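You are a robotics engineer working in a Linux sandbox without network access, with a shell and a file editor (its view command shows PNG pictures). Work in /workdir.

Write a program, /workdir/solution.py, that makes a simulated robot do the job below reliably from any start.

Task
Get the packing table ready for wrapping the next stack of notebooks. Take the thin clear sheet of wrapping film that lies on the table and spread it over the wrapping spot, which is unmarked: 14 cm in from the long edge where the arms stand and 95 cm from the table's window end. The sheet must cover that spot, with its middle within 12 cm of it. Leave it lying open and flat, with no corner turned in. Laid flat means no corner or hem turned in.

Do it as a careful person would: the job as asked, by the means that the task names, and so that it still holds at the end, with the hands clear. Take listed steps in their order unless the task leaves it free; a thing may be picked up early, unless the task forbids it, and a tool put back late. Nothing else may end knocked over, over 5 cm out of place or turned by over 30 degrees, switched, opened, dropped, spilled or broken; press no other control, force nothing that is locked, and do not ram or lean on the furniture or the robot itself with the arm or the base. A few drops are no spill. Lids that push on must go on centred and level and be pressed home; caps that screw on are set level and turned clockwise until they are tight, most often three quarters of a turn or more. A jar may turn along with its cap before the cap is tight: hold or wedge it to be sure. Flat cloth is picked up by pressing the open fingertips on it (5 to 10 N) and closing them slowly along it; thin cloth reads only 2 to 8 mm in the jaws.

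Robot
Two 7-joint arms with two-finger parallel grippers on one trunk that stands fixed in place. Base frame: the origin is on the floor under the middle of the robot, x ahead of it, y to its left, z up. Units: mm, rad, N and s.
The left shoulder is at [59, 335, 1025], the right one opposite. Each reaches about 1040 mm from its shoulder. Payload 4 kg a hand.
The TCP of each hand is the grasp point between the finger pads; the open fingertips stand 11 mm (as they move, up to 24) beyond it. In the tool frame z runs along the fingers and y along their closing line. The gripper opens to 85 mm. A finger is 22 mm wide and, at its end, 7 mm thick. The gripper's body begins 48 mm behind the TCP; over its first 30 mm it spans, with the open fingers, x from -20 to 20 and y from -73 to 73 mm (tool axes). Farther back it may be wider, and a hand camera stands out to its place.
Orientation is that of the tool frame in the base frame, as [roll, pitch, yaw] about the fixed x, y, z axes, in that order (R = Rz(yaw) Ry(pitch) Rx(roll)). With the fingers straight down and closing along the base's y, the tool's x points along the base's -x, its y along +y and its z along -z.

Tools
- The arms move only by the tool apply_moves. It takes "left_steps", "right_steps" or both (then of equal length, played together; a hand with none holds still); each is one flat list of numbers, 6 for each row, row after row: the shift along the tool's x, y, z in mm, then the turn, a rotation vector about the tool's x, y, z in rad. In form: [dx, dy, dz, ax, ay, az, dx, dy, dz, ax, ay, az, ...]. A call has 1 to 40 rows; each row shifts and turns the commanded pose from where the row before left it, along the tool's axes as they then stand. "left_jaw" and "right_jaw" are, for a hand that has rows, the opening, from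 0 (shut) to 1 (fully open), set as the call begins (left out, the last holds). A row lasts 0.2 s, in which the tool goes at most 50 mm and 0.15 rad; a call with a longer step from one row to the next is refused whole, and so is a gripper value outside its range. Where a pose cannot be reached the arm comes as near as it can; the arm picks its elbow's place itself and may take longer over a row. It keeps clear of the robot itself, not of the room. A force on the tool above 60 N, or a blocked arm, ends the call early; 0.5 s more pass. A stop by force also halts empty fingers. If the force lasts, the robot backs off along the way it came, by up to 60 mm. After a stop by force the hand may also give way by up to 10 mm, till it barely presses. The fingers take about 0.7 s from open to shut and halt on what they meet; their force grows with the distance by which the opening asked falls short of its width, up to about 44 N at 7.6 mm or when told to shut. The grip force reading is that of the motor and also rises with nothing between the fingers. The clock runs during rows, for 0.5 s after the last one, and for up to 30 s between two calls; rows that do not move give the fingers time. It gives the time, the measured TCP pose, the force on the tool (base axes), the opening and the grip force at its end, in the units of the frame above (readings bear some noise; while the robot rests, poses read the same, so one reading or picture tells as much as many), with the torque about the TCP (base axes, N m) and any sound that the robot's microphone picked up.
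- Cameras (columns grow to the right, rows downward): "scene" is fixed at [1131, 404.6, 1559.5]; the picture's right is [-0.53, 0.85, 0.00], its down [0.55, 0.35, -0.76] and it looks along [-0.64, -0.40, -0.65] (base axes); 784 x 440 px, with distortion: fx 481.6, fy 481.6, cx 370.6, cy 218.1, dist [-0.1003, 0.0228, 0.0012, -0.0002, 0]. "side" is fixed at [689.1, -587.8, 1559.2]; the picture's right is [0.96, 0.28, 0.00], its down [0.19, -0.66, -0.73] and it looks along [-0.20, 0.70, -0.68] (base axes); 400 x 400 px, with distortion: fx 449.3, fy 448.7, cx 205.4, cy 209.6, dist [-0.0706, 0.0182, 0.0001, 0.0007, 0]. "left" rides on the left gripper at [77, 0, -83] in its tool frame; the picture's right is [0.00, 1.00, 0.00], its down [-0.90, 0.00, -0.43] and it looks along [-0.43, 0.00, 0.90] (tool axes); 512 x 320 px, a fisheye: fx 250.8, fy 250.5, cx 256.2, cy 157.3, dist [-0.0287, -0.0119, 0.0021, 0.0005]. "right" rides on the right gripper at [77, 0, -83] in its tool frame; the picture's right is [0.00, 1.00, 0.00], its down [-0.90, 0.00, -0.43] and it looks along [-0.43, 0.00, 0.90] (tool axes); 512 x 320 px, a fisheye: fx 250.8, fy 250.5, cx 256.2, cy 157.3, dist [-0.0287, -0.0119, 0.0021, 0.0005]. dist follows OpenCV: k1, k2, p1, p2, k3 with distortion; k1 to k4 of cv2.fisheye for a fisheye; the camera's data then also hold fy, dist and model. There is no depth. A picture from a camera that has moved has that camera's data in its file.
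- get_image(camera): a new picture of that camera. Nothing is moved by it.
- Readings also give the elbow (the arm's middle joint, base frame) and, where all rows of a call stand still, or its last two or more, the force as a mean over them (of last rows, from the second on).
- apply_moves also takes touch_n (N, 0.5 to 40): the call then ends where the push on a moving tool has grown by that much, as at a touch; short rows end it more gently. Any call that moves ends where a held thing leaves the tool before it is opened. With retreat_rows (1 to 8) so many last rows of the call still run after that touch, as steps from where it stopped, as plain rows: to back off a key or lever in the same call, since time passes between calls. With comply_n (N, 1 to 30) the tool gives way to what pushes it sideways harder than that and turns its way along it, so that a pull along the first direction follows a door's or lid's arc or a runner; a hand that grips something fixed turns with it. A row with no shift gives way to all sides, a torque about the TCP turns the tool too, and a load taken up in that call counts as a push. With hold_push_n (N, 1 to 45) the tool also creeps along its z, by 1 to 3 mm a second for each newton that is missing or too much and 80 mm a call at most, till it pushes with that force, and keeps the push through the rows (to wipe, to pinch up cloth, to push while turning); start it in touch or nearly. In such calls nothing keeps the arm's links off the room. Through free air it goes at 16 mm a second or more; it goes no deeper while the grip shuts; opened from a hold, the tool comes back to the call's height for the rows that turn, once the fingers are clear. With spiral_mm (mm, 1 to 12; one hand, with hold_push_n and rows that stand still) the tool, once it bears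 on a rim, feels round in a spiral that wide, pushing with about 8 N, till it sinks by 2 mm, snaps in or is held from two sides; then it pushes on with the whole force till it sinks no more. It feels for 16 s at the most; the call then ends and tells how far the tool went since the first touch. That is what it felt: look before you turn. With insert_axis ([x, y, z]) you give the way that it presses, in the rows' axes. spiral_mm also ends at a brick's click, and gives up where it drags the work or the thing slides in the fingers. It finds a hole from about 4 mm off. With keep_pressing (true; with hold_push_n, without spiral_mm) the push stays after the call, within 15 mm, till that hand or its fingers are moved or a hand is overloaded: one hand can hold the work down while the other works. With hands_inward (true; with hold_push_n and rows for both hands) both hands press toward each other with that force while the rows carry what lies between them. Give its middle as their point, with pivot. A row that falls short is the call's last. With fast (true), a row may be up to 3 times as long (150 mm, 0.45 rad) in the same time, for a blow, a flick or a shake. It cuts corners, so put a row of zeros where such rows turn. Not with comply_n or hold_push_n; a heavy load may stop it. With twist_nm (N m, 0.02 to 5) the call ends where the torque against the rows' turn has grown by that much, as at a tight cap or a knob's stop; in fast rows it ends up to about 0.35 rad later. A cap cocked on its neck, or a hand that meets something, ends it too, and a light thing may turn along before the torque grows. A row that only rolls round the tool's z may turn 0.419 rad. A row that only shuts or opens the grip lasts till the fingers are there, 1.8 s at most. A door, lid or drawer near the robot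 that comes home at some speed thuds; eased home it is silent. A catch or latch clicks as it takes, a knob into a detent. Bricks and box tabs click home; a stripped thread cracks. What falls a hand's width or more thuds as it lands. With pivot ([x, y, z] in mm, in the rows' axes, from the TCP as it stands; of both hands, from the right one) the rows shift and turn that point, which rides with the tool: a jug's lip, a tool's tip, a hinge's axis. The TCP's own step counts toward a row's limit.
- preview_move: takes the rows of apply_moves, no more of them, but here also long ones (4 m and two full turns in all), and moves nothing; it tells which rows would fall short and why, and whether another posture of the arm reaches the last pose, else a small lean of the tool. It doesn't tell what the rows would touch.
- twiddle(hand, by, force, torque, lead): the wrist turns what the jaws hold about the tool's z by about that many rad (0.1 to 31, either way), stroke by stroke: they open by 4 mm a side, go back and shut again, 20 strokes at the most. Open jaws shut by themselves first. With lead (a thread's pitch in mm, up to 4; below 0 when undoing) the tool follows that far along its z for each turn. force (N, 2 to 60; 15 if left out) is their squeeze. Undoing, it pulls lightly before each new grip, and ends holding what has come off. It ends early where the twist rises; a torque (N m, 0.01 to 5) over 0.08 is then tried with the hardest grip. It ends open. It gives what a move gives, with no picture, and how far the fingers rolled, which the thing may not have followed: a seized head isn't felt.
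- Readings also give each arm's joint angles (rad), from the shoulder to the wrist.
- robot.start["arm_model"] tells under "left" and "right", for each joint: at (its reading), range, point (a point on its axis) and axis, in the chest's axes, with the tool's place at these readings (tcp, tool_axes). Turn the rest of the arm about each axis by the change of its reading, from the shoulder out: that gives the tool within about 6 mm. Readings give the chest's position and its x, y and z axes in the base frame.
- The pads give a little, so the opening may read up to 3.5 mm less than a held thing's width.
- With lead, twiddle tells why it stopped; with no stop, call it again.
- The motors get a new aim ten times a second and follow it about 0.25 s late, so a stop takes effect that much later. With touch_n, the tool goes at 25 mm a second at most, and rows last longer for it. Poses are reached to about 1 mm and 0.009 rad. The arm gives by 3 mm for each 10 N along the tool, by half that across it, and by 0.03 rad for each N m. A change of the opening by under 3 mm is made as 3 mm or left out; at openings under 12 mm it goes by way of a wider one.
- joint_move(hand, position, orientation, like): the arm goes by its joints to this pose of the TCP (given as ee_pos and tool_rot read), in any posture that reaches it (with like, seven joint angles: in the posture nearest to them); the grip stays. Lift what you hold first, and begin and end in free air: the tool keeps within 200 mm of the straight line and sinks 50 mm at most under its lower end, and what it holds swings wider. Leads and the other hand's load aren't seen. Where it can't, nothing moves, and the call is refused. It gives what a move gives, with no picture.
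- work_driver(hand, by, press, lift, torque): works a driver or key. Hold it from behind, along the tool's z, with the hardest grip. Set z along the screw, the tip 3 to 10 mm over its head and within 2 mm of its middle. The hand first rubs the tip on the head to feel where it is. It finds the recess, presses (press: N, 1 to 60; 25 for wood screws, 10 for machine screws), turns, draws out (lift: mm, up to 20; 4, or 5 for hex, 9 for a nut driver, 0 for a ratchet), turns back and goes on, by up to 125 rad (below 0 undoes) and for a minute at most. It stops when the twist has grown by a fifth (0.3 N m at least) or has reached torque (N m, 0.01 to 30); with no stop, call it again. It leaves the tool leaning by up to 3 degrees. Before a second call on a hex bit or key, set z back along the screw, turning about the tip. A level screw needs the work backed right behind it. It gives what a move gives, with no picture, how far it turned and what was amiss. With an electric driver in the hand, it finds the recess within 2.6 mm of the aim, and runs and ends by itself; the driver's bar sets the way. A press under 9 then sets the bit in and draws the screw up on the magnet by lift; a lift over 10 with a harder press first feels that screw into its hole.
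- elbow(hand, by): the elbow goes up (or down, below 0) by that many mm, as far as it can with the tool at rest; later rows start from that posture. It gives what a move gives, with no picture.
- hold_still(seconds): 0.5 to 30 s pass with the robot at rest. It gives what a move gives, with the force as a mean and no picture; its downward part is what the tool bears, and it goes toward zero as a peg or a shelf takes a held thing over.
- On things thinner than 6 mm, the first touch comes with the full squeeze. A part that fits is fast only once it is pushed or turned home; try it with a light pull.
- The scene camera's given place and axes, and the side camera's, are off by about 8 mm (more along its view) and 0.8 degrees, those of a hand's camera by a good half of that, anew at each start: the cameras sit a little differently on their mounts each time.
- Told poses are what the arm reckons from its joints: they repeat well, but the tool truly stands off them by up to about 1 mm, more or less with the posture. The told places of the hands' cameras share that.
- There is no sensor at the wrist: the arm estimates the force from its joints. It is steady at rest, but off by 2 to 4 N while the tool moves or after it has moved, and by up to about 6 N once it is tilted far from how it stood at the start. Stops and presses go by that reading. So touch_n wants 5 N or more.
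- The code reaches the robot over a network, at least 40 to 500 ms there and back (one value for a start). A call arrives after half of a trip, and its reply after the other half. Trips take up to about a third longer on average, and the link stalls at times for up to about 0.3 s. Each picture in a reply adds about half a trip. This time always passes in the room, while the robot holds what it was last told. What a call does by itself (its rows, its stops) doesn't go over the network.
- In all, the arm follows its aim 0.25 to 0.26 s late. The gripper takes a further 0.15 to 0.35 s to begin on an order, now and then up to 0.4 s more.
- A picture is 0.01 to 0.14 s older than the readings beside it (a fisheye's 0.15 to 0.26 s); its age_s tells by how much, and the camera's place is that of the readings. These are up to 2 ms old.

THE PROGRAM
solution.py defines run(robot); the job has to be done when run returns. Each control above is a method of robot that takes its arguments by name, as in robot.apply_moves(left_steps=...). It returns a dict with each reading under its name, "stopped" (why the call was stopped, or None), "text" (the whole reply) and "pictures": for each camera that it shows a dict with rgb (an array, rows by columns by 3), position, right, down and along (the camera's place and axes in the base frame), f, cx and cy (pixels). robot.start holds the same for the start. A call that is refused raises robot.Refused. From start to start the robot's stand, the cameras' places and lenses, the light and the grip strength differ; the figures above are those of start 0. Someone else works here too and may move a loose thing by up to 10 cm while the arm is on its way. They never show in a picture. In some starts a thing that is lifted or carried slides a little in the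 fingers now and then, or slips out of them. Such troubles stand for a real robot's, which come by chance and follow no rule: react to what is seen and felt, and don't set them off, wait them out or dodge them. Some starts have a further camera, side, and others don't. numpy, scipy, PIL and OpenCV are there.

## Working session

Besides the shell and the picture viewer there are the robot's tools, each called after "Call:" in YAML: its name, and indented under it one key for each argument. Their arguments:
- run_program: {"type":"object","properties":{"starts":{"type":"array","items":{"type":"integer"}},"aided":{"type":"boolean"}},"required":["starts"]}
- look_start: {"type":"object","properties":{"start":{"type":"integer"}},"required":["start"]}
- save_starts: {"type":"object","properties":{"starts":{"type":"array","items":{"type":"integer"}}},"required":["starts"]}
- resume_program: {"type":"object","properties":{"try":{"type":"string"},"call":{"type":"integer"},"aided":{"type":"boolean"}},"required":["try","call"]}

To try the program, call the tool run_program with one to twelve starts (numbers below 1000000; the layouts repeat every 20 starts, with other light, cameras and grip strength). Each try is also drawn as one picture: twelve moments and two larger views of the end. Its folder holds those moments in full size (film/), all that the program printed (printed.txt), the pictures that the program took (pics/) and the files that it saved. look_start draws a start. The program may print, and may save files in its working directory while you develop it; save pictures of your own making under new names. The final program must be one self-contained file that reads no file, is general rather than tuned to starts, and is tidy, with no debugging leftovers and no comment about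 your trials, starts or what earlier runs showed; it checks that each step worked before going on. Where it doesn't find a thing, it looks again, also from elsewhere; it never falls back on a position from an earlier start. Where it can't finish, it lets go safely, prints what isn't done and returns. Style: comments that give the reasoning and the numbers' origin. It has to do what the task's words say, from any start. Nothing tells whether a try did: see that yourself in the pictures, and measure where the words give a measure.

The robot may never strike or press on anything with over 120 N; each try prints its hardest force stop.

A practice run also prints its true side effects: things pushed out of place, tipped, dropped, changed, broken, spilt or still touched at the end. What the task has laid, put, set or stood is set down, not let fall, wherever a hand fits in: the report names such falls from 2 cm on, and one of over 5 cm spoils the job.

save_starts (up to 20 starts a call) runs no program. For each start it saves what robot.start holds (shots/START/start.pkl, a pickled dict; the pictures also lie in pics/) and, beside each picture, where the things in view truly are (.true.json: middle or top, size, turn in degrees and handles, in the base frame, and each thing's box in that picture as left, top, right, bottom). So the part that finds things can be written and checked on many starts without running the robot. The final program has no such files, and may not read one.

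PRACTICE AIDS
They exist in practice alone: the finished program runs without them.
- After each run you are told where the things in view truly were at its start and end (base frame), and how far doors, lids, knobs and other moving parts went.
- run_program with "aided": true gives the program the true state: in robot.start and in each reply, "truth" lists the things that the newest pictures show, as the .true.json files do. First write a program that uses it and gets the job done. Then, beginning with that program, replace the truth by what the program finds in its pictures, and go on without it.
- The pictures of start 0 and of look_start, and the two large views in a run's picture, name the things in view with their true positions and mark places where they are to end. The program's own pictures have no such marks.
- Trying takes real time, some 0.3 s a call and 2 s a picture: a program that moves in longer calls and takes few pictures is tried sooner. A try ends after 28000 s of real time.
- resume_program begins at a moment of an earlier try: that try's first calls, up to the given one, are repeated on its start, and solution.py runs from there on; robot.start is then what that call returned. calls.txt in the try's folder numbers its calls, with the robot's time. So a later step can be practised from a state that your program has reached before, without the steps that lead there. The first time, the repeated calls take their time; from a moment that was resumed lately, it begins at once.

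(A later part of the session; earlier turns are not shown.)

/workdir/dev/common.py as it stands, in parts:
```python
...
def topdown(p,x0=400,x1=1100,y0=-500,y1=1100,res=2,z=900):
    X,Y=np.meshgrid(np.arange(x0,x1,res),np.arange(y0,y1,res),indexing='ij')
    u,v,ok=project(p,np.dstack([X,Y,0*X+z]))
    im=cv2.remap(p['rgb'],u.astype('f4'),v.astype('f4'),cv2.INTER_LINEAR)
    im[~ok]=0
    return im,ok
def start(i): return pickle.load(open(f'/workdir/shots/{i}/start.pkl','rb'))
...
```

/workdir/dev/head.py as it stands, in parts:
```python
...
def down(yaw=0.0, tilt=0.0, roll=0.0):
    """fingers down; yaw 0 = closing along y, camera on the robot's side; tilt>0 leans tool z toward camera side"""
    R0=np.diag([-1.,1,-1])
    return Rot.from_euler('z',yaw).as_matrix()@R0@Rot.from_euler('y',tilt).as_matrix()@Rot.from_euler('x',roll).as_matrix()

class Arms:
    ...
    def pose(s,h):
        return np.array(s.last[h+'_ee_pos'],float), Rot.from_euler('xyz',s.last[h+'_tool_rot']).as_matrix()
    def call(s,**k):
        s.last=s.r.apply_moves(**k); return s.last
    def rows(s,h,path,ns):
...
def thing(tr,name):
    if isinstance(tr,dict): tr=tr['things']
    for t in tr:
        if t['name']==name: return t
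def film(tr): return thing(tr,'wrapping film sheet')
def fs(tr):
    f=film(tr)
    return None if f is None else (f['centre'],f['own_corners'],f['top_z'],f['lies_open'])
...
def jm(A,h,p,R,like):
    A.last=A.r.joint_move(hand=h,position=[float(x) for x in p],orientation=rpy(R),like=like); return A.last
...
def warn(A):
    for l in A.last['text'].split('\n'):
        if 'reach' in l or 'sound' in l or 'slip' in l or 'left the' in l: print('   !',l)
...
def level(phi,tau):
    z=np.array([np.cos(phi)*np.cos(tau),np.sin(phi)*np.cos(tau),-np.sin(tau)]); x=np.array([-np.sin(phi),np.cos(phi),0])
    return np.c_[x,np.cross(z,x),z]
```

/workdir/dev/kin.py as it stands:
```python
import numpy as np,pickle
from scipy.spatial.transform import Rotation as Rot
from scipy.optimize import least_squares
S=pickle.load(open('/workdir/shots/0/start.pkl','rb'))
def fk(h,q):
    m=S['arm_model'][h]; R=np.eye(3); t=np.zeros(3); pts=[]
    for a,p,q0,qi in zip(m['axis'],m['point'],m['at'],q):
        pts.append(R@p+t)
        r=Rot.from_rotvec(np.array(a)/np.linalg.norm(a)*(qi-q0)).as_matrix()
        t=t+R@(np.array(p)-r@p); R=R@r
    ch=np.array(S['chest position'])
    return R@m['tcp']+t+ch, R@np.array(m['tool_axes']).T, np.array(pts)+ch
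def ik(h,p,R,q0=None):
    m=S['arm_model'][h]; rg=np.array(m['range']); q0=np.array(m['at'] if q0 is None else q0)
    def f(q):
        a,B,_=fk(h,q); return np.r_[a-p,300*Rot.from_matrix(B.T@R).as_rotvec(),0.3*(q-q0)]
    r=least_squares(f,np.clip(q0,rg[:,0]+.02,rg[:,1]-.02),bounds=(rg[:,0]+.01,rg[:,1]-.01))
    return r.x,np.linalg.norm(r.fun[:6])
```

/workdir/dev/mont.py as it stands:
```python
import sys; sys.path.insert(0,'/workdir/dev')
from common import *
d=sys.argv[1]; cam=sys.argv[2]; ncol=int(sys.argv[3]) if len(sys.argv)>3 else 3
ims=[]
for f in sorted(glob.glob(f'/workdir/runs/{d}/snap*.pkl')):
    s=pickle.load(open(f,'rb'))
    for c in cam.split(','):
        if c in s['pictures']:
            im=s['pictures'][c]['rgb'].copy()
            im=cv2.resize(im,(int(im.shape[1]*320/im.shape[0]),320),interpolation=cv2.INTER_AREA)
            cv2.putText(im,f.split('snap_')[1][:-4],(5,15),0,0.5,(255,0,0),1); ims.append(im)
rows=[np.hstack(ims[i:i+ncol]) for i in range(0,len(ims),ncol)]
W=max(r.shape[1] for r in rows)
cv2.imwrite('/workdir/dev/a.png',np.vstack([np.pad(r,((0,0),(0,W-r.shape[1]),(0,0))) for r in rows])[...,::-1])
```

View /workdir/dev/a.png

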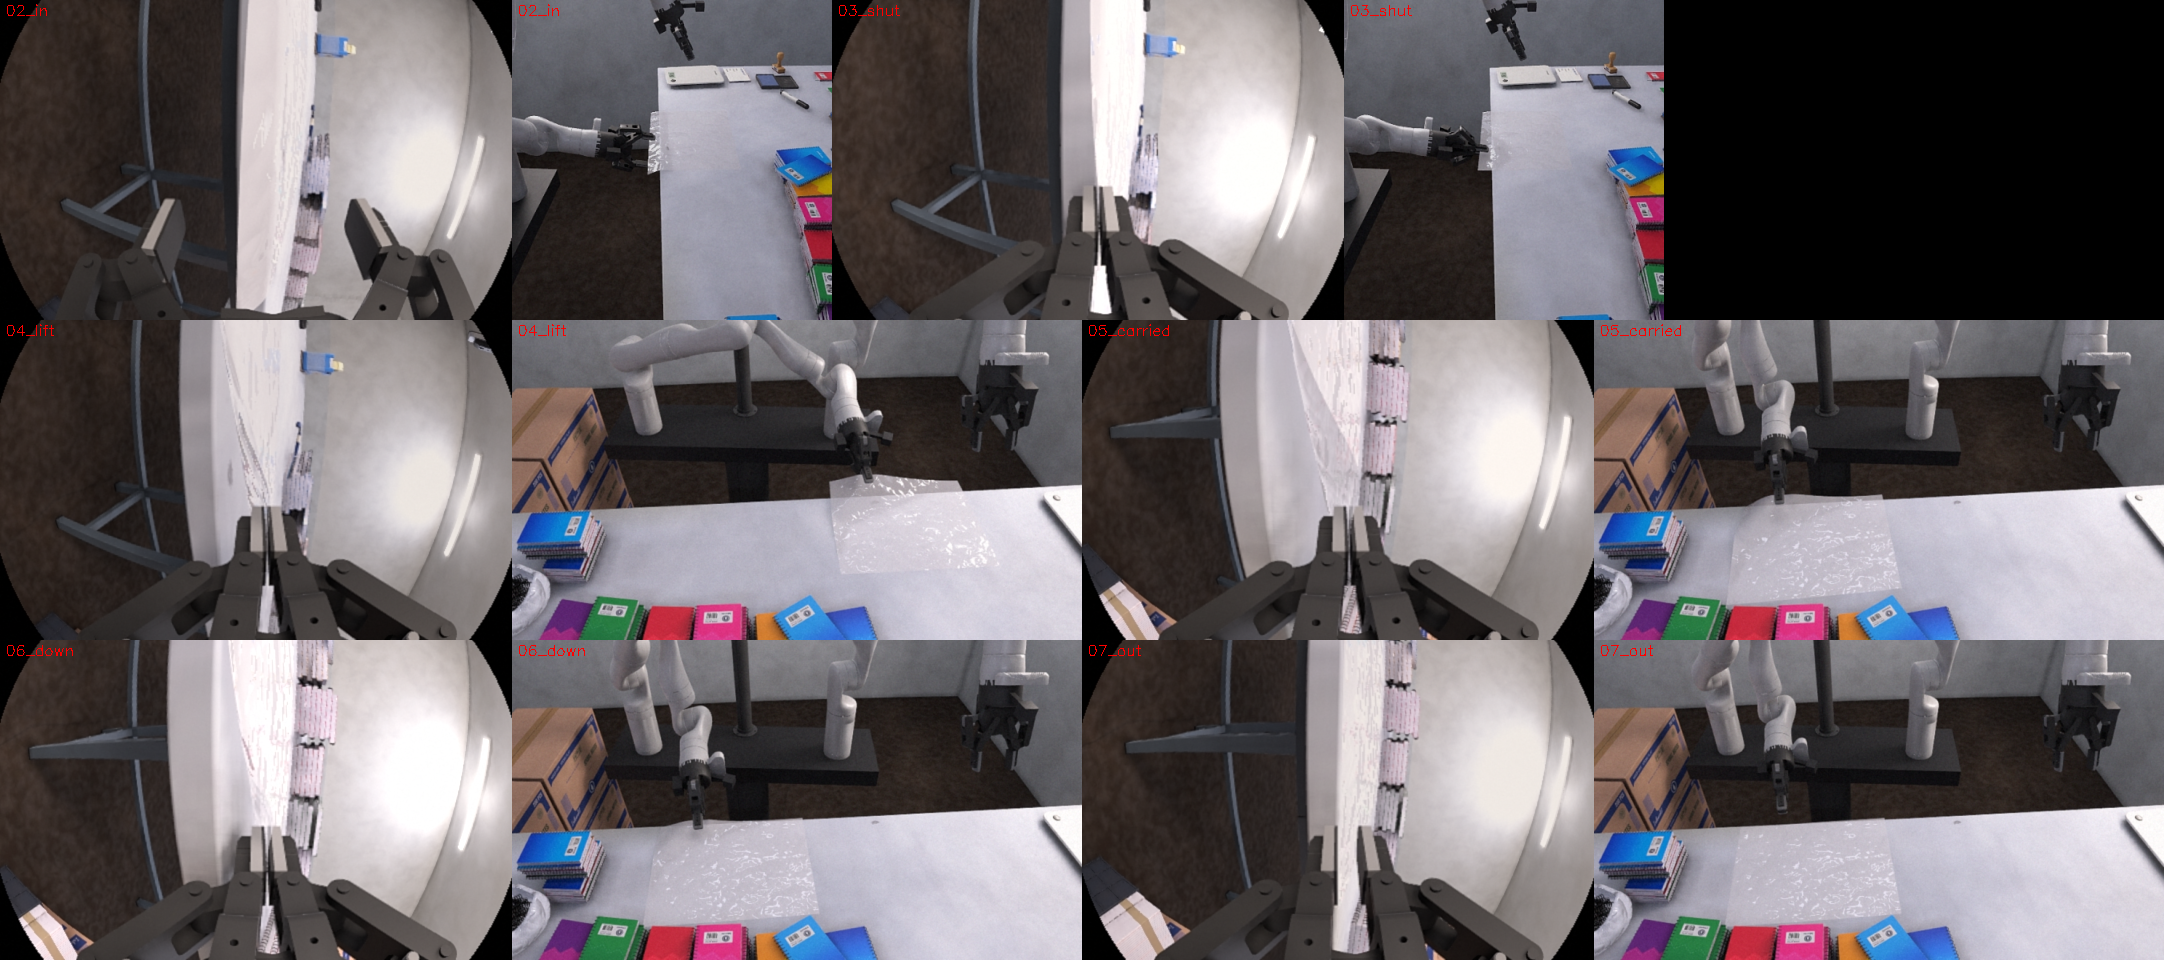

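```bash
cd /workdir
cat dev/head.py > solution.py; cat >> solution.py <<'EOF'
def run(robot):
    A=Arms(robot)
    def shot(tag,cams=('left',)):
        d={}
        for c in cams:
            r=robot.get_image(camera=c); d[c]=r['pictures'][c]
            if c=='left': tr=r['truth']
        pickle.dump(dict(pictures=d,truth=tr,read={k:v for k,v in A.last.items() if k not in('pictures','truth')}),open(f'snap_{A.n:02d}_{tag}.pkl','wb')); A.n+=1
        return tr
    def go(h,p,R,**k):
        A.go({h:(p,R)},**k); warn(A)
        if A.last['stopped'] and 'touch_n' not in k: print(A.last['stopped'])
    log=open('log.txt','w')
    def L(*a): print(*a,file=log,flush=True)
    tr=robot.start['truth']; f=film(tr); sp=thing(tr,'wrapping spot'); s=np.array(sp['top'])
    oc=np.array(f['own_corners']); v=oc[0]-oc[1]+oc[3]-oc[2]; ty=np.radians(sp['yaw']+90)
    n=np.array([np.cos(ty),np.sin(ty),0]); u=np.array([-n[1],n[0],0]); Z=np.array([0,0,1.])
    E=lambda y,d,z: s-140*n+u*((y-s[1]+140*n[1])/u[1])+d*n+z*Z
    jm(A,'right',(400,-130,1080),level(0.2,0.7),[0.7,0.4,-0.3,2.2,1.9,1.0,-1.0]); L(A.last['time_s'],A.last['right_joint angles'])
    jm(A,'left',(600,330,1120),down(np.pi,0.45),[0,0.3,0,1.5,0,0.9,0]); L(A.last['time_s'],A.last['left_joint angles'])
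    shot('first')
    R=down(np.pi+ty,0.45)
    for y in (640,490,340,190,40):
        go('left',E(y,140,200),R); tr=shot(f'sweep{y}')
    c=np.array(f['centre']); 
    go('left',c+Z*130,R); shot('low')
    go('left',c+Z*260+20*n,R); f=film(shot('high'))
    oc=np.array(f['own_corners']); c=np.array(f['centre']); v=oc[0]-oc[1]+oc[3]-oc[2]; fy=np.arctan2(-v[0],v[1])
    o=np.clip(-40-s[1],-110,110); travel=min((c-s)@u,300-(s[1]+o))
    goal=s+travel*u+n*(-140-28+128)
    R1=down(np.pi+fy,0.45); ax=[float(x) for x in R1.T@[0,0,-1]]
    go('left',c+45*Z+10*n,R1,left_jaw=60/85)
    go('left',c+10*n,R1,step=3,touch_n=5); L('touch',A.last['left_ee_pos'],A.last['left_force'])
    A.call(left_steps=[0]*18,hold_push_n=7,insert_axis=ax); L('press',A.last['left_ee_pos'],A.last['left_force'])
    f=film(shot('pinned',['left','scene'])); L(fs([f]))
    p,_=A.pose('left')
    A.call(left_steps=A.rows('left',[(p+goal-c,R)],[14]),hold_push_n=7,insert_axis=ax); L('slid',A.last['left_ee_pos'],A.last['left_force'])
    p,_=A.pose('left'); go('left',p+20*Z,R,step=5)
    go('left',goal+30*n+200*Z,R,left_jaw=1); f=film(shot('out')); L(goal,fs([f]))
    go('left',goal+30*n+200*Z-130*u,R); shot('out2')
    go('left',E(560,100,230),R)
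    G=level(ty+0.2,0.25); g=s-140*n+(travel+o)*u-G[:,2]*31; L('grip',g)
    go('right',g-n*45+120*Z,level(ty+0.2,0.4))
    go('right',g-n*40-5*Z,G,step=20); L(A.last['right_joint angles'])
    go('right',g-5*Z,G,step=8)
    go('right',g,G,step=1,right_jaw=0); L('shut',A.last['right_opening'],A.last['right_force'])
    go('right',g+30*Z,G,step=5)
    d=s-goal
    go('right',g+d+30*Z,G,step=12); L('carried',A.last['right_opening'],A.last['right_joint angles'])
    go('right',g+d+12*Z,G,step=4)
    A.call(right_steps=[0]*18,right_jaw=0.12)
    go('right',g+d+12*Z-n*50,G,step=5)
    go('right',(400,-130,1080),level(0.2,0.7),right_jaw=1)
    go('left',s+200*Z+130*u,R); shot('end1')
    go('left',s+200*Z,R); f=film(shot('end2',['left','scene'])); L(fs([f]))
    go('left',E(450,0,250),R); robot.get_image(camera='left')
EOF
```

```text
(no output)
```

Call:
run_program:
  starts: [0,1,5,8,13,15]
  aided: true

```text
start 0: the program ran to its end; ended at 96 s after 46 calls; force stops 0; side effects: none; picture: runs/012_start0/film.png
truly, at the start (base frame, mm): wrapping film sheet middle [721.0, 354.0, 900.0], its own corners [[612.0, 533.0, 900.0], [576.0, 201.0, 900.0], [831.0, 174.0, 900.0], [867.0, 506.0, 900.0]], 100% lying open; wrapping spot top [669.0, -38.0, 900.0], turned -94.0 degrees; notebook cover middle [644.0, -369.0, 995.0], turned to -0.0 degrees (shut 0.0, open 185.0); spiral notebook middle [642.0, -369.0, 991.0], turned 175.0 degrees; notebook cover middle [644.0, -368.0, 979.0], turned to -0.0 degrees (shut 0.0, open 185.0); spiral notebook middle [643.0, -368.0, 975.0], turned 175.0 degrees; notebook cover middle [651.0, -370.0, 987.0], turned to -0.0 degrees (shut 0.0, open 185.0); spiral notebook middle [653.0, -370.0, 983.0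], turned 176.0 degrees; notebook cover middle [647.0, -368.0, 971.0], turned to -0.0 degrees (shut 0.0, open 185.0); notebook cover middle [644.0, -367.0, 963.0], turned to -0.0 degrees (shut 0.0, open 185.0); spiral notebook middle [642.0, -367.0, 959.0], turned 175.0 degrees; spiral notebook middle [649.0, -368.0, 967.0], turned 175.0 degrees; notebook cover middle [650.0, -349.0, 947.0], turned to -0.0 degrees (shut 0.0, open 185.0); spiral notebook middle [650.0, -351.0, 943.0], turned 82.0 degrees; notebook cover middle [647.0, -368.0, 955.0], turned to -0.0 degrees (shut 0.0, open 185.0); spiral notebook middle [650.0, -350.0, 935.0], turned 81.0 degrees
truly, at the end (base frame, mm): wrapping film sheet middle [667.0, -38.0, 900.0], its own corners [[550.0, 137.0, 900.0], [529.0, -196.0, 900.0], [784.0, -212.0, 900.0], [805.0, 121.0, 900.0]], 100% lying open; wrapping spot top [669.0, -38.0, 900.0], turned -94.0 degrees; spiral notebook middle [642.0, -369.0, 991.0], turned 175.0 degrees; notebook cover middle [644.0, -369.0, 995.0], turned to -0.0 degrees (shut 0.0, open 185.0); spiral notebook middle [643.0, -368.0, 975.0], turned 175.0 degrees; notebook cover middle [644.0, -368.0, 979.0], turned to -0.0 degrees (shut 0.0, open 185.0); notebook cover middle [650.0, -349.0, 947.0], turned to -0.0 degrees (shut 0.0, open 185.0); notebook cover middle [651.0, -370.0, 987.0], turned to -0.0 degrees (shut 0.0, open 185.0); notebook cover middle [644.0, -367.0, 963.0], turned to -0.0 degrees (shut 0.0, open 185.0); spiral notebook middle [642.0, -367.0, 959.0], turned 175.0 degrees; notebook cover middle [647.0, -368.0, 971.0], turned to -0.0 degrees (shut 0.0, open 185.0); spiral notebook middle [650.0, -351.0, 943.0], turned 82.0 degrees; spiral notebook middle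 [653.0, -370.0, 983.0], turned 176.0 degrees; spiral notebook middle [649.0, -368.0, 967.0], turned 175.0 degrees; spiral notebook middle [650.0, -350.0, 935.0], turned 81.0 degrees; notebook cover middle [650.0, -349.0, 931.0], turned to -0.0 degrees (shut 0.0, open 185.0)
truly, parts that move: notebook cover turns from 0 (shut) to 185 (open) degrees: -0 at the start, -0 to -0 on the way, -0 at the end; notebook cover turns from 0 (shut) to 185 (open) degrees: -0 at the start, -0 to -0 on the way, -0 at the end; notebook cover turns from 0 (shut) to 185 (open) degrees: -0 at the start, -0 to -0 on the way, -0 at the end; notebook cover turns from 0 (shut) to 185 (open) degrees: -0 at the start, -0 to -0 on the way, -0 at the end; notebook cover turns from 0 (shut) to 185 (open) degrees: -0 at the start, -0 to -0 on the way, -0 at the end; notebook cover turns from 0 (shut) to 185 (open) degrees: -0 at the start, -0 to -0 on the way, -0 at the end; notebook cover turns from 0 (shut) to 185 (open) degrees: -0 at the start, -0 to -0 on the way, -0 at the end; notebook cover turns from 0 (shut) to 185 (open) degrees: -0 at the start, -0 to -0 on the way, -0 at the end

start 1: the program ran to its end; ended at 80 s after 46 calls; force stops 0; side effects: none; picture: runs/012_start1/film.png
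truly, at the start (base frame, mm): wrapping film sheet middle [651.0, 389.0, 900.0], its own corners [[516.0, 551.0, 900.0], [530.0, 217.0, 900.0], [785.0, 228.0, 900.0], [772.0, 561.0, 900.0]], 100% lying open; wrapping spot top [657.0, -6.0, 900.0], turned -85.0 degrees; notebook cover middle [682.0, -337.0, 995.0], turned to -0.0 degrees (shut 0.0, open 185.0); spiral notebook middle [680.0, -337.0, 991.0], turned -176.0 degrees; notebook cover middle [681.0, -336.0, 979.0], turned to -0.0 degrees (shut 0.0, open 185.0); spiral notebook middle [680.0, -336.0, 975.0], turned -176.0 degrees; notebook cover middle [688.0, -337.0, 987.0], turned to -0.0 degrees (shut 0.0, open 185.0); spiral notebook middle [690.0, -337.0, 983.0], turned -176.0 degrees; notebook cover middle [684.0, -316.0, 947.0], turned to -0.0 degrees (shut 0.0, open 185.0); notebook cover middle [681.0, -335.0, 963.0], turned to -0.0 degrees (shut 0.0, open 185.0); spiral notebook middle [679.0, -335.0, 959.0], turned -176.0 degrees; spiral notebook middle [686.0, -336.0, 967.0], turned -177.0 degrees; spiral notebook middle [684.0, -318.0, 943.0], turned 90.0 degrees; notebook cover middle [684.0, -319.0, 939.0], turned to -0.0 degrees (shut 0.0, open 185.0); notebook cover middle [684.0, -335.0, 955.0], turned to -0.0 degrees (shut 0.0, open 185.0); spiral notebook middle [684.0, -318.0, 935.0], turned 89.0 degrees
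truly, at the end (base frame, mm): wrapping film sheet middle [653.0, -4.0, 900.0], its own corners [[507.0, 147.0, 900.0], [545.0, -184.0, 900.0], [799.0, -155.0, 900.0], [761.0, 176.0, 900.0]], 100% lying open; wrapping spot top [657.0, -6.0, 900.0], turned -85.0 degrees; notebook cover middle [684.0, -316.0, 915.0], turned to -0.0 degrees (shut 0.0, open 185.0); notebook cover middle [684.0, -316.0, 931.0], turned to -0.0 degrees (shut 0.0, open 185.0); spiral notebook middle [684.0, -316.0, 903.0], turned 90.0 degrees; spiral notebook middle [685.0, -317.0, 919.0], turned 89.0 degrees; notebook cover middle [684.0, -316.0, 947.0], turned to -0.0 degrees (shut 0.0, open 185.0); spiral notebook middle [684.0, -318.0, 927.0], turned 90.0 degrees; spiral notebook middle [684.0, -318.0, 935.0], turned 89.0 degrees; spiral notebook middle [684.0, -318.0, 911.0], turned 90.0 degrees; spiral notebook middle [684.0, -318.0, 943.0], turned 90.0 degrees; notebook cover middle [685.0, -319.0, 923.0], turned to -0.0 degrees (shut 0.0, open 185.0); notebook cover middle [684.0, -319.0, 939.0], turned to -0.0 degrees (shut 0.0, open 185.0); spiral notebook middle [679.0, -335.0, 959.0], turned -176.0 degrees; notebook cover middle [684.0, -335.0, 955.0], turned to -0.0 degrees (shut 0.0, open 185.0); spiral notebook middle [686.0, -335.0, 951.0], turned -176.0 degrees
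truly, parts that move: notebook cover turns from 0 (shut) to 185 (open) degrees: -0 at the start, -0 to -0 on the way, -0 at the end; notebook cover turns from 0 (shut) to 185 (open) degrees: -0 at the start, -0 to -0 on the way, -0 at the end; notebook cover turns from 0 (shut) to 185 (open) degrees: -0 at the start, -0 to -0 on the way, -0 at the end; notebook cover turns from 0 (shut) to 185 (open) degrees: -0 at the start, -0 to -0 on the way, -0 at the end; notebook cover turns from 0 (shut) to 185 (open) degrees: -0 at the start, -0 to -0 on the way, -0 at the end; notebook cover turns from 0 (shut) to 185 (open) degrees: -0 at the start, -0 to -0 on the way, -0 at the end; notebook cover turns from 0 (shut) to 185 (open) degrees: -0 at the start, -0 to -0 on the way, -0 at the end; notebook cover turns from 0 (shut) to 185 (open) degrees: -0 at the start, -0 to -0 on the way, -0 at the end
   ! right hand out of reach, approached as far as the arm can: row 10 (row 10: joint 4, 6 at its end (1 is at the shoulder); short by 4.0 mm and 0.0 rad)
   ! right hand out of reach, approached as far as the arm can: row 1 (row 1: joint 4, 6 at its end (1 is at the shoulder); short by 36.0 mm and 0.087 rad)

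start 5: the program ran to its end; ended at 82 s after 46 calls; force stops 0; side effects: none; picture: runs/012_start5/film.png
truly, at the start (base frame, mm): wrapping film sheet middle [646.0, 369.0, 900.0], its own corners [[515.0, 534.0, 900.0], [521.0, 200.0, 900.0], [777.0, 204.0, 900.0], [771.0, 538.0, 900.0]], 100% lying open; wrapping spot top [643.0, -26.0, 900.0], turned -87.0 degrees; notebook cover middle [659.0, -358.0, 995.0], turned to -0.0 degrees (shut 0.0, open 185.0); spiral notebook middle [657.0, -358.0, 991.0], turned -177.0 degrees; notebook cover middle [659.0, -357.0, 979.0], turned to -0.0 degrees (shut 0.0, open 185.0); spiral notebook middle [657.0, -357.0, 975.0], turned -177.0 degrees; notebook cover middle [666.0, -358.0, 987.0], turned to -0.0 degrees (shut 0.0, open 185.0); notebook cover middle [663.0, -337.0, 947.0], turned to -0.0 degrees (shut 0.0, open 185.0); spiral notebook middle [668.0, -357.0, 983.0], turned -177.0 degrees; notebook cover middle [659.0, -355.0, 963.0], turned to -0.0 degrees (shut 0.0, open 185.0); spiral notebook middle [657.0, -356.0, 959.0], turned -178.0 degrees; spiral notebook middle [662.0, -338.0, 943.0], turned 89.0 degrees; spiral notebook middle [663.0, -356.0, 967.0], turned -178.0 degrees; spiral notebook middle [662.0, -338.0, 935.0], turned 88.0 degrees; notebook cover middle [662.0, -355.0, 955.0], turned to -0.0 degrees (shut 0.0, open 185.0); notebook cover middle [662.0, -337.0, 931.0], turned to -0.0 degrees (shut 0.0, open 185.0)
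truly, at the end (base frame, mm): wrapping film sheet middle [640.0, -26.0, 900.0], its own corners [[498.0, 129.0, 900.0], [527.0, -204.0, 900.0], [782.0, -182.0, 900.0], [753.0, 151.0, 900.0]], 100% lying open; wrapping spot top [643.0, -26.0, 900.0], turned -87.0 degrees; notebook cover middle [662.0, -337.0, 915.0], turned to -0.0 degrees (shut 0.0, open 185.0); notebook cover middle [662.0, -337.0, 931.0], turned to -0.0 degrees (shut 0.0, open 185.0); spiral notebook middle [662.0, -337.0, 903.0], turned 89.0 degrees; spiral notebook middle [663.0, -338.0, 919.0], turned 88.0 degrees; notebook cover middle [663.0, -337.0, 947.0], turned to -0.0 degrees (shut 0.0, open 185.0); spiral notebook middle [662.0, -338.0, 927.0], turned 89.0 degrees; spiral notebook middle [662.0, -338.0, 935.0], turned 88.0 degrees; spiral notebook middle [662.0, -338.0, 911.0], turned 89.0 degrees; spiral notebook middle [662.0, -338.0, 943.0], turned 89.0 degrees; spiral notebook middle [657.0, -356.0, 959.0], turned -178.0 degrees; notebook cover middle [659.0, -355.0, 963.0], turned to -0.0 degrees (shut 0.0, open 185.0); notebook cover middle [662.0, -355.0, 955.0], turned to -0.0 degrees (shut 0.0, open 185.0); spiral notebook middle [664.0, -355.0, 951.0], turned -177.0 degrees; spiral notebook middle [657.0, -357.0, 975.0], turned -177.0 degrees
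truly, parts that move: notebook cover turns from 0 (shut) to 185 (open) degrees: -0 at the start, -0 to -0 on the way, -0 at the end; notebook cover turns from 0 (shut) to 185 (open) degrees: -0 at the start, -0 to -0 on the way, -0 at the end; notebook cover turns from 0 (shut) to 185 (open) degrees: -0 at the start, -0 to -0 on the way, -0 at the end; notebook cover turns from 0 (shut) to 185 (open) degrees: -0 at the start, -0 to -0 on the way, -0 at the end; notebook cover turns from 0 (shut) to 185 (open) degrees: -0 at the start, -0 to -0 on the way, -0 at the end; notebook cover turns from 0 (shut) to 185 (open) degrees: -0 at the start, -0 to -0 on the way, -0 at the end; notebook cover turns from 0 (shut) to 185 (open) degrees: -0 at the start, -0 to -0 on the way, -0 at the end; notebook cover turns from 0 (shut) to 185 (open) degrees: -0 at the start, -0 to -0 on the way, -0 at the end
   ! right hand out of reach, approached as far as the arm can: row 11 (row 11: joint 4, 6 at its end (1 is at the shoulder); short by 6.0 mm and 0.0 rad)
   ! right hand out of reach, approached as far as the arm can: row 1 (row 1: joint 4, 6 at its end (1 is at the shoulder); short by 35.0 mm and 0.07 rad)

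start 8: the program ran to its end; ended at 101 s after 46 calls; force stops 0; side effects: none; picture: runs/012_start8/film.png
truly, at the start (base frame, mm): wrapping film sheet middle [678.0, 488.0, 900.0], its own corners [[539.0, 646.0, 900.0], [561.0, 313.0, 900.0], [817.0, 330.0, 900.0], [795.0, 663.0, 900.0]], 100% lying open; wrapping spot top [694.0, 93.0, 900.0], turned -84.0 degrees; notebook cover middle [727.0, -238.0, 995.0], turned to -0.0 degrees (shut 0.0, open 185.0); spiral notebook middle [725.0, -238.0, 991.0], turned -175.0 degrees; notebook cover middle [727.0, -237.0, 979.0], turned to -0.0 degrees (shut 0.0, open 185.0); spiral notebook middle [725.0, -237.0, 975.0], turned -175.0 degrees; notebook cover middle [734.0, -237.0, 987.0], turned to -0.0 degrees (shut 0.0, open 185.0); spiral notebook middle [736.0, -237.0, 983.0], turned -174.0 degrees; notebook cover middle [726.0, -236.0, 963.0], turned to -0.0 degrees (shut 0.0, open 185.0); spiral notebook middle [725.0, -236.0, 959.0], turned -175.0 degrees; spiral notebook middle [731.0, -236.0, 967.0], turned -175.0 degrees; notebook cover middle [730.0, -216.0, 947.0], turned to -0.0 degrees (shut 0.0, open 185.0)
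truly, at the end (base frame, mm): wrapping film sheet middle [676.0, 98.0, 900.0], its own corners [[517.0, 234.0, 897.0], [586.0, -92.0, 900.0], [837.0, -39.0, 900.0], [767.0, 288.0, 900.0]], 100% lying open; wrapping spot top [694.0, 93.0, 900.0], turned -84.0 degrees; spiral notebook middle [725.0, -238.0, 991.0], turned -175.0 degrees; notebook cover middle [727.0, -238.0, 995.0], turned to -0.0 degrees (shut 0.0, open 185.0); spiral notebook middle [725.0, -237.0, 975.0], turned -175.0 degrees; notebook cover middle [727.0, -237.0, 979.0], turned to -0.0 degrees (shut 0.0, open 185.0); spiral notebook middle [725.0, -236.0, 959.0], turned -175.0 degrees; notebook cover middle [726.0, -236.0, 963.0], turned to -0.0 degrees (shut 0.0, open 185.0); notebook cover middle [734.0, -237.0, 987.0], turned to -0.0 degrees (shut 0.0, open 185.0); spiral notebook middle [736.0, -237.0, 983.0], turned -174.0 degrees; notebook cover middle [730.0, -216.0, 947.0], turned to -0.0 degrees (shut 0.0, open 185.0); spiral notebook middle [731.0, -236.0, 967.0], turned -175.0 degrees; spiral notebook middle [730.0, -218.0, 943.0], turned 92.0 degrees; notebook cover middle [730.0, -235.0, 955.0], turned to -0.0 degrees (shut 0.0, open 185.0); notebook cover middle [729.0, -220.0, 939.0], turned to -0.0 degrees (shut 0.0, open 185.0); spiral notebook middle [729.0, -218.0, 935.0], turned 91.0 degrees
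truly, parts that move: notebook cover turns from 0 (shut) to 185 (open) degrees: -0 at the start, -0 to -0 on the way, -0 at the end; notebook cover turns from 0 (shut) to 185 (open) degrees: -0 at the start, -0 to -0 on the way, -0 at the end; notebook cover turns from 0 (shut) to 185 (open) degrees: -0 at the start, -0 to -0 on the way, -0 at the end; notebook cover turns from 0 (shut) to 185 (open) degrees: -0 at the start, -0 to -0 on the way, -0 at the end; notebook cover turns from 0 (shut) to 185 (open) degrees: -0 at the start, -0 to -0 on the way, -0 at the end; notebook cover turns from 0 (shut) to 185 (open) degrees: -0 at the start, -0 to -0 on the way, -0 at the end; notebook cover turns from 0 (shut) to 185 (open) degrees: -0 at the start, -0 to -0 on the way, -0 at the end; notebook cover turns from 0 (shut) to 185 (open) degrees: -0 at the start, -0 to -0 on the way, -0 at the end

start 13: the program ran to its end; ended at 88 s after 46 calls; force stops 0; side effects: none; picture: runs/012_start13/film.png
truly, at the start (base frame, mm): wrapping film sheet middle [696.0, 284.0, 900.0], its own corners [[588.0, 464.0, 900.0], [550.0, 132.0, 900.0], [804.0, 103.0, 900.0], [843.0, 435.0, 900.0]], 100% lying open; wrapping spot top [641.0, -108.0, 900.0], turned -94.0 degrees; notebook cover middle [614.0, -439.0, 995.0], turned to -0.0 degrees (shut 0.0, open 185.0); spiral notebook middle [612.0, -439.0, 991.0], turned 175.0 degrees; notebook cover middle [614.0, -438.0, 979.0], turned to -0.0 degrees (shut 0.0, open 185.0); spiral notebook middle [612.0, -438.0, 975.0], turned 175.0 degrees; notebook cover middle [621.0, -440.0, 987.0], turned to -0.0 degrees (shut 0.0, open 185.0); notebook cover middle [617.0, -438.0, 971.0], turned to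 -0.0 degrees (shut 0.0, open 185.0); notebook cover middle [620.0, -418.0, 947.0], turned to -0.0 degrees (shut 0.0, open 185.0); spiral notebook middle [623.0, -440.0, 983.0], turned 175.0 degrees; notebook cover middle [614.0, -437.0, 963.0], turned to -0.0 degrees (shut 0.0, open 185.0); spiral notebook middle [612.0, -436.0, 959.0], turned 175.0 degrees; spiral notebook middle [619.0, -438.0, 967.0], turned 174.0 degrees; spiral notebook middle [620.0, -420.0, 943.0], turned 81.0 degrees; notebook cover middle [620.0, -422.0, 939.0], turned to -0.0 degrees (shut 0.0, open 185.0); spiral notebook middle [620.0, -420.0, 935.0], turned 80.0 degrees
truly, at the end (base frame, mm): wrapping film sheet middle [639.0, -106.0, 900.0], its own corners [[522.0, 68.0, 900.0], [501.0, -265.0, 900.0], [757.0, -280.0, 900.0], [777.0, 53.0, 900.0]], 100% lying open; wrapping spot top [641.0, -108.0, 900.0], turned -94.0 degrees; bench scale tare button middle [624.0, 669.0, 919.0], slid to -0.0 (shut 0.0, open 2.0); spiral notebook middle [612.0, -439.0, 991.0], turned 175.0 degrees; notebook cover middle [614.0, -439.0, 995.0], turned to -0.0 degrees (shut 0.0, open 185.0); notebook cover middle [620.0, -418.0, 947.0], turned to -0.0 degrees (shut 0.0, open 185.0); spiral notebook middle [612.0, -438.0, 975.0], turned 175.0 degrees; notebook cover middle [614.0, -438.0, 979.0], turned to -0.0 degrees (shut 0.0, open 185.0); spiral notebook middle [620.0, -420.0, 943.0], turned 81.0 degrees; notebook cover middle [620.0, -422.0, 939.0], turned to -0.0 degrees (shut 0.0, open 185.0); notebook cover middle [621.0, -440.0, 987.0], turned to -0.0 degrees (shut 0.0, open 185.0); spiral notebook middle [620.0, -420.0, 935.0], turned 80.0 degrees; notebook cover middle [614.0, -437.0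, 963.0], turned to -0.0 degrees (shut 0.0, open 185.0); spiral notebook middle [612.0, -436.0, 959.0], turned 175.0 degrees; notebook cover middle [617.0, -438.0, 971.0], turned to -0.0 degrees (shut 0.0, open 185.0); notebook cover middle [620.0, -418.0, 931.0], turned to -0.0 degrees (shut 0.0, open 185.0)
truly, parts that move: notebook cover turns from 0 (shut) to 185 (open) degrees: -0 at the start, -0 to -0 on the way, -0 at the end; notebook cover turns from 0 (shut) to 185 (open) degrees: -0 at the start, -0 to -0 on the way, -0 at the end; notebook cover turns from 0 (shut) to 185 (open) degrees: -0 at the start, -0 to -0 on the way, -0 at the end; notebook cover turns from 0 (shut) to 185 (open) degrees: -0 at the start, -0 to -0 on the way, -0 at the end; notebook cover turns from 0 (shut) to 185 (open) degrees: -0 at the start, -0 to -0 on the way, -0 at the end; notebook cover turns from 0 (shut) to 185 (open) degrees: -0 at the start, -0 to -0 on the way, -0 at the end; notebook cover turns from 0 (shut) to 185 (open) degrees: -0 at the start, -0 to -0 on the way, -0 at the end; notebook cover turns from 0 (shut) to 185 (open) degrees: -0 at the start, -0 to -0 on the way, -0 at the end

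start 15: the program ran to its end; ended at 85 s after 46 calls; force stops 0; side effects: none; picture: runs/012_start15/film.png
truly, at the start (base frame, mm): wrapping film sheet middle [735.0, 361.0, 900.0], its own corners [[614.0, 533.0, 900.0], [600.0, 199.0, 900.0], [856.0, 189.0, 900.0], [869.0, 523.0, 900.0]], 100% lying open; wrapping spot top [709.0, -33.0, 900.0], turned -90.0 degrees
truly, at the end (base frame, mm): wrapping film sheet middle [707.0, -33.0, 900.0], its own corners [[575.0, 130.0, 900.0], [583.0, -203.0, 900.0], [839.0, -197.0, 900.0], [831.0, 137.0, 900.0]], 100% lying open; wrapping spot top [709.0, -33.0, 900.0], turned -90.0 degrees; bench scale tare button middle [634.0, 740.0, 919.0], slid to -0.0 (shut 0.0, open 2.0); spiral notebook middle [704.0, -366.0, 991.0], turned 179.0 degrees; notebook cover middle [706.0, -366.0, 995.0], turned to -0.0 degrees (shut 0.0, open 185.0); spiral notebook middle [704.0, -365.0, 975.0], turned 179.0 degrees; notebook cover middle [706.0, -365.0, 979.0], turned to -0.0 degrees (shut 0.0, open 185.0); notebook cover middle [711.0, -345.0, 947.0], turned to -0.0 degrees (shut 0.0, open 185.0); spiral notebook middle [704.0, -363.0, 959.0], turned 179.0 degrees; notebook cover middle [706.0, -364.0, 963.0], turned to -0.0 degrees (shut 0.0, open 185.0); notebook cover middle [709.0, -364.0, 971.0], turned to -0.0 degrees (shut 0.0, open 185.0); spiral notebook middle [711.0, -347.0, 943.0], turned 85.0 degrees; notebook cover middle [713.0, -366.0, 987.0], turned to -0.0 degrees (shut 0.0, open 185.0); notebook cover middle [710.0, -348.0, 939.0], turned to -0.0 degrees (shut 0.0, open 185.0); spiral notebook middle [710.0, -364.0, 967.0], turned 179.0 degrees; spiral notebook middle [715.0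, -366.0, 983.0], turned 180.0 degrees
truly, parts that move: notebook cover turns from 0 (shut) to 185 (open) degrees: -0 at the start, -0 to -0 on the way, -0 at the end; notebook cover turns from 0 (shut) to 185 (open) degrees: -0 at the start, -0 to -0 on the way, -0 at the end; notebook cover turns from 0 (shut) to 185 (open) degrees: -0 at the start, -0 to -0 on the way, -0 at the end; notebook cover turns from 0 (shut) to 185 (open) degrees: -0 at the start, -0 to -0 on the way, -0 at the end; notebook cover turns from 0 (shut) to 185 (open) degrees: -0 at the start, -0 to -0 on the way, -0 at the end; notebook cover turns from 0 (shut) to 185 (open) degrees: -0 at the start, -0 to -0 on the way, -0 at the end; notebook cover turns from 0 (shut) to 185 (open) degrees: -0 at the start, -0 to -0 on the way, -0 at the end; notebook cover turns from 0 (shut) to 185 (open) degrees: -0 at the start, -0 to -0 on the way, -0 at the end
```

```bash
cd /workdir; cp solution.py dev/aided_v1.py
cat runs/012_start{1,8}/log.txt | cut -c1-200; python3 - <<'EOF'
import sys; sys.path.insert(0,'dev')
from common import *
rows=[]
for i in [0,1,5,8,13,15]:
    row=[]
    for tag in ['02_sweep490','03_sweep340','04_sweep190','06_low','09_out']:
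        s=pickle.load(open(f'runs/012_start{i}/snap_{tag}.pkl','rb')); p=s['pictures']['left']
        im,ok=topdown(p,450,950,0,720,2); im=im.astype('f4')
        m=((im.min(2)>110)&ok).astype('f4'); m=cv2.erode(m,np.ones((5,5)))
        bg=cv2.GaussianBlur(im*m[...,None],(0,0),12)/(cv2.GaussianBlur(m,(0,0),12)[...,None]+1e-6)
        e=np.clip(128+14*cv2.GaussianBlur((im-bg)*m[...,None],(0,0),0.8),0,255); e[m==0]=im[m==0]*0.5; e[im.min(2)>252]=(255,255,0)
        row.append(e.astype('u1'))
    rows.append(np.hstack(row))
cv2.imwrite('dev/a.png',np.vstack(rows)[...,::-1])
EOF
```

```text
8.1 [1.129, -0.208, 0.138, 2.304, 1.124, 0.675, -0.005]
16.6 [0.016, 0.225, 0.023, 1.459, -0.007, 1.009, 0.012]
touch [661.5, 389.7, 922.2] [-2.8, 4.3, 2.5]
press [661.9, 389.8, 922.0] [-3.4, 4.4, 6.3]
([651.0, 389.0, 900.0], [[516.0, 551.0, 900.0], [530.0, 217.0, 900.0], [786.0, 228.0, 900.0], [772.0, 561.0, 900.0]], 900.0, 1.0)
slid [599.7, 330.9, 921.9] [0.9, 5.3, 6.8]
[587.51925954 329.21996764 900.        ] ([587.0, 329.0, 899.0], [[449.0, 485.0, 885.0], [476.0, 152.0, 886.0], [729.0, 173.0, 900.0], [701.0, 506.0, 900.0]], 901.0, 1.0)
grip [462.05762814 278.12353998 907.66952274]
[1.48, 1.014, 0.089, 1.571, 1.77, 1.066, -1.023]
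shut 1.7 [1.4, 0.2, 0.0]
carried 1.7 [0.96, 0.778, 0.223, 2.471, 2.683, 1.333, -1.761]
([653.0, -4.0, 900.0], [[507.0, 147.0, 900.0], [545.0, -184.0, 900.0], [799.0, -155.0, 900.0], [761.0, 176.0, 900.0]], 900.0, 1.0)
7.9 [1.134, -0.209, 0.145, 2.3, 1.115, 0.679, 0.01]
16.6 [-0.021, 0.223, -0.024, 1.464, 0.01, 1.005, -0.007]
touch [688.5, 489.1, 922.4] [-0.2, -0.8, 2.0]
press [689.0, 489.2, 922.3] [-0.3, -0.5, 5.5]
([679.0, 488.0, 900.0], [[541.0, 646.0, 900.0], [563.0, 312.0, 900.0], [818.0, 330.0, 900.0], [796.0, 663.0, 900.0]], 900.0, 1.0)
slid [632.5, 406.2, 922.1] [-1.0, 0.3, 6.9]
[621.08360133 404.0823023  900.        ] ([622.0, 403.0, 899.0], [[479.0, 556.0, 888.0], [514.0, 224.0, 889.0], [766.0, 251.0, 900.0], [731.0, 583.0, 900.0]], 901.0, 1.0)
grip [504.47699717 275.22038544 907.66952274]
[1.417, 1.016, 0.127, 1.573, 1.861, 0.995, -1.061]
shut 1.6 [3.6, -2.5, -0.9]
carried 1.6 [0.881, 0.777, 0.229, 2.33, 2.773, 1.215, -1.709]
([676.0, 98.0, 900.0], [[517.0, 234.0, 897.0], [586.0, -92.0, 900.0], [837.0, -39.0, 900.0], [767.0, 288.0, 900.0]], 901.0, 1.0)
```

View /workdir/dev/a.png

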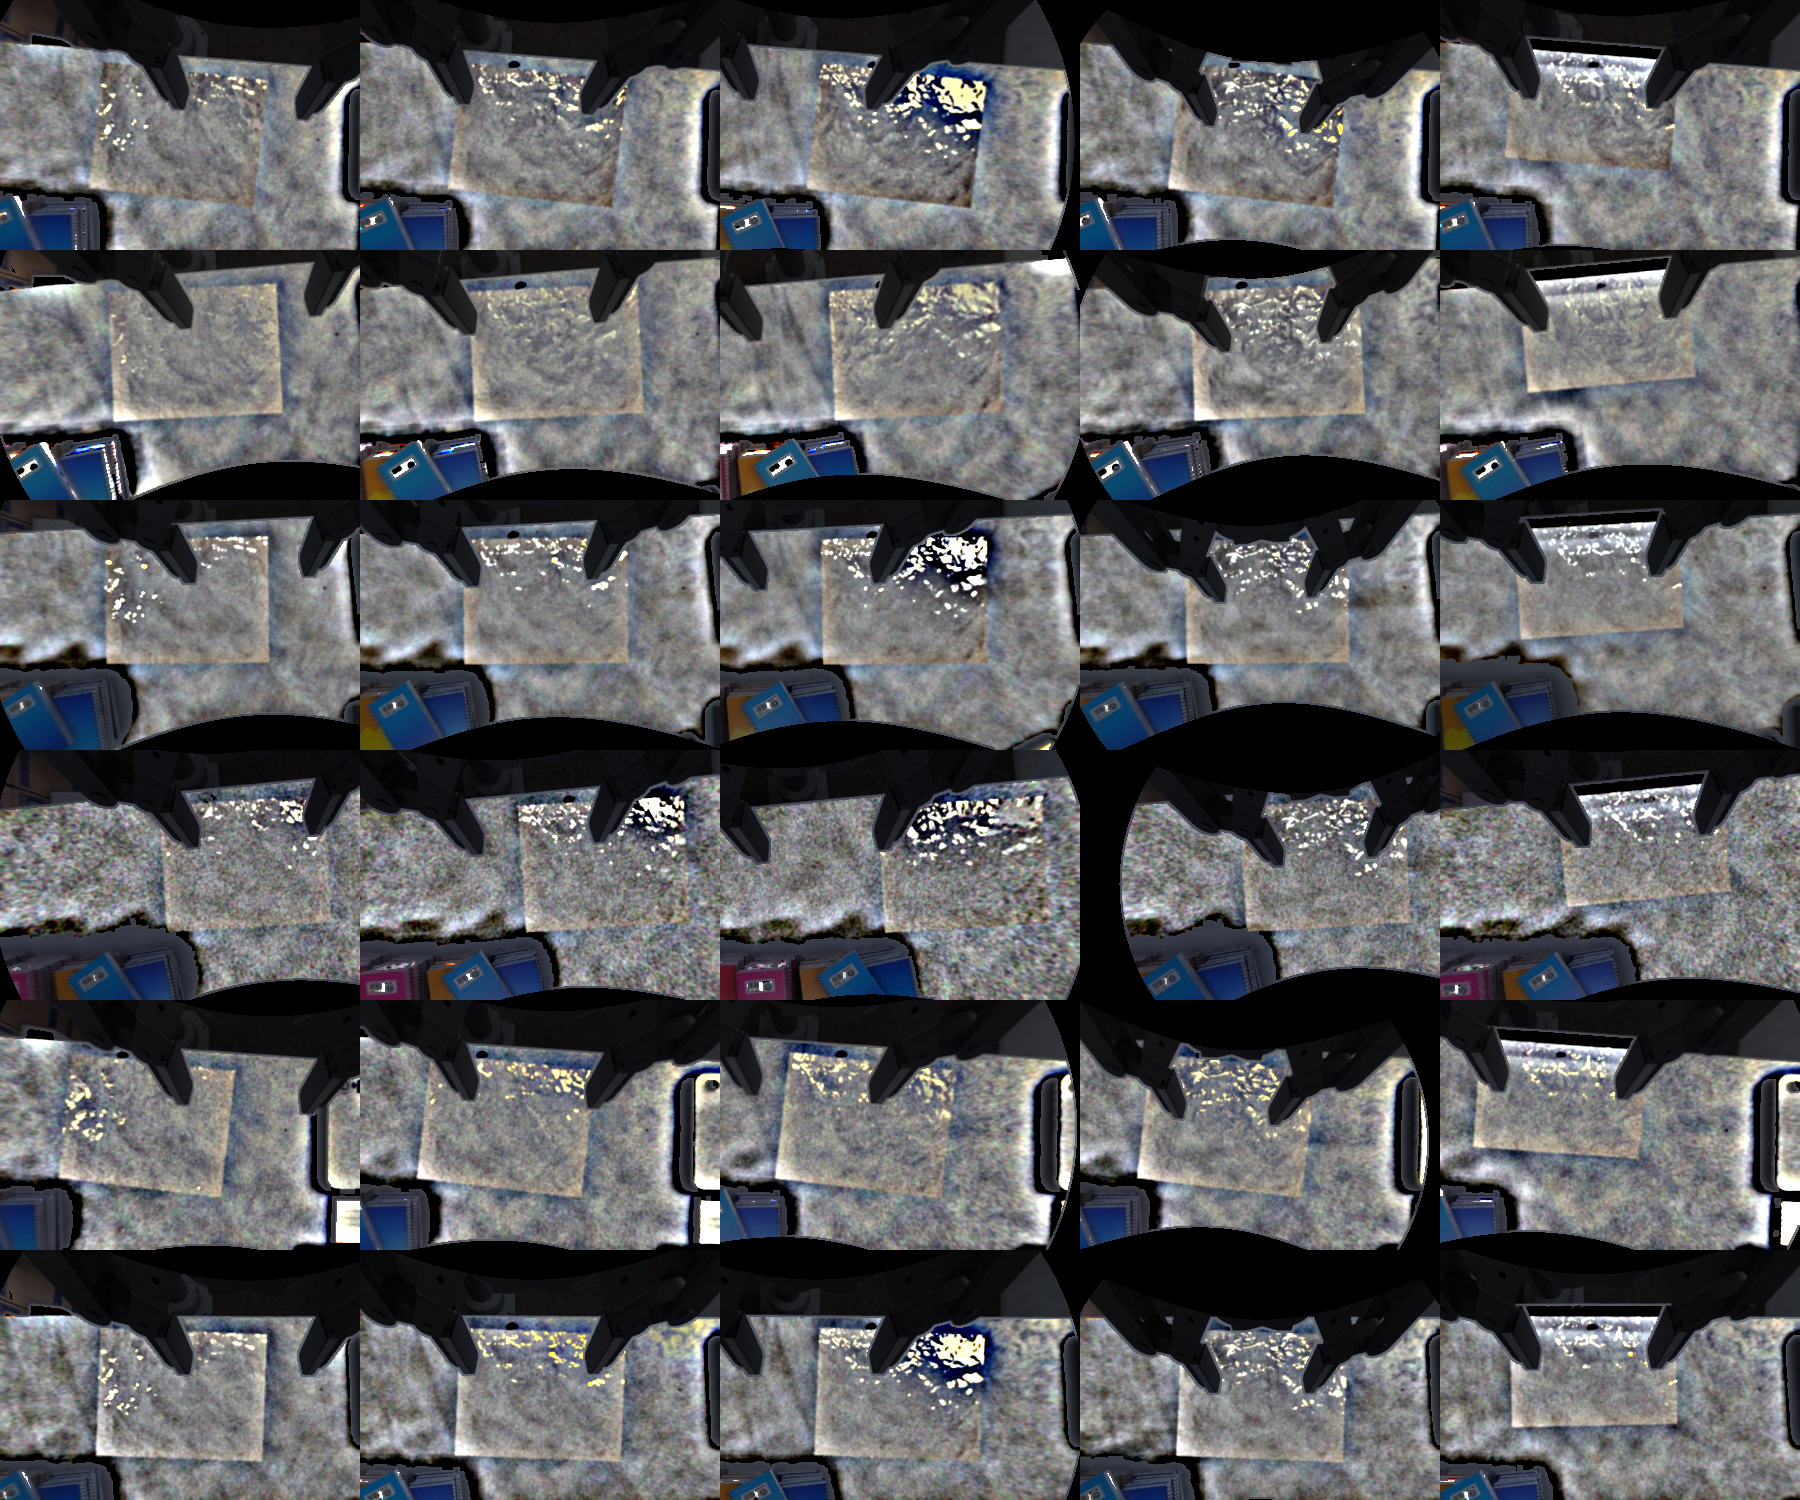

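```bash
cd /workdir
python3 - <<'EOF'
import sys; sys.path.insert(0,'dev')
from common import *
rows=[]
for i in [0,1,5,8,13,15]:
    row=[]
    for tag in ['03_sweep340','08_pinned','09_out','12_end2']:
        s=pickle.load(open(f'runs/012_start{i}/snap_{tag}.pkl','rb')); p=s['pictures']['left']
        y0=int(p['position'][1])-330
        im,ok=topdown(p,470,930,y0,y0+660,2); im=im.astype('f4')
        g=im.mean(2); m=((g>0.6*np.median(g[90:170,100:230]))&ok).astype('f4'); m=cv2.erode(m,np.ones((3,3)))
        c=np.log((im[...,0]+1)/(im[...,2]+1)); c-=np.median(c[m>0])
        c=cv2.GaussianBlur(c*m,(0,0),1.5)/(cv2.GaussianBlur(m,(0,0),1.5)+1e-6)
        e=np.clip(128+2500*c,0,255); e[m==0]=0
        row.append(e.astype('u1'))
    rows.append(np.hstack(row))
cv2.imwrite('dev/a.png',np.vstack(rows))
EOF
```

```text
(no output)
```

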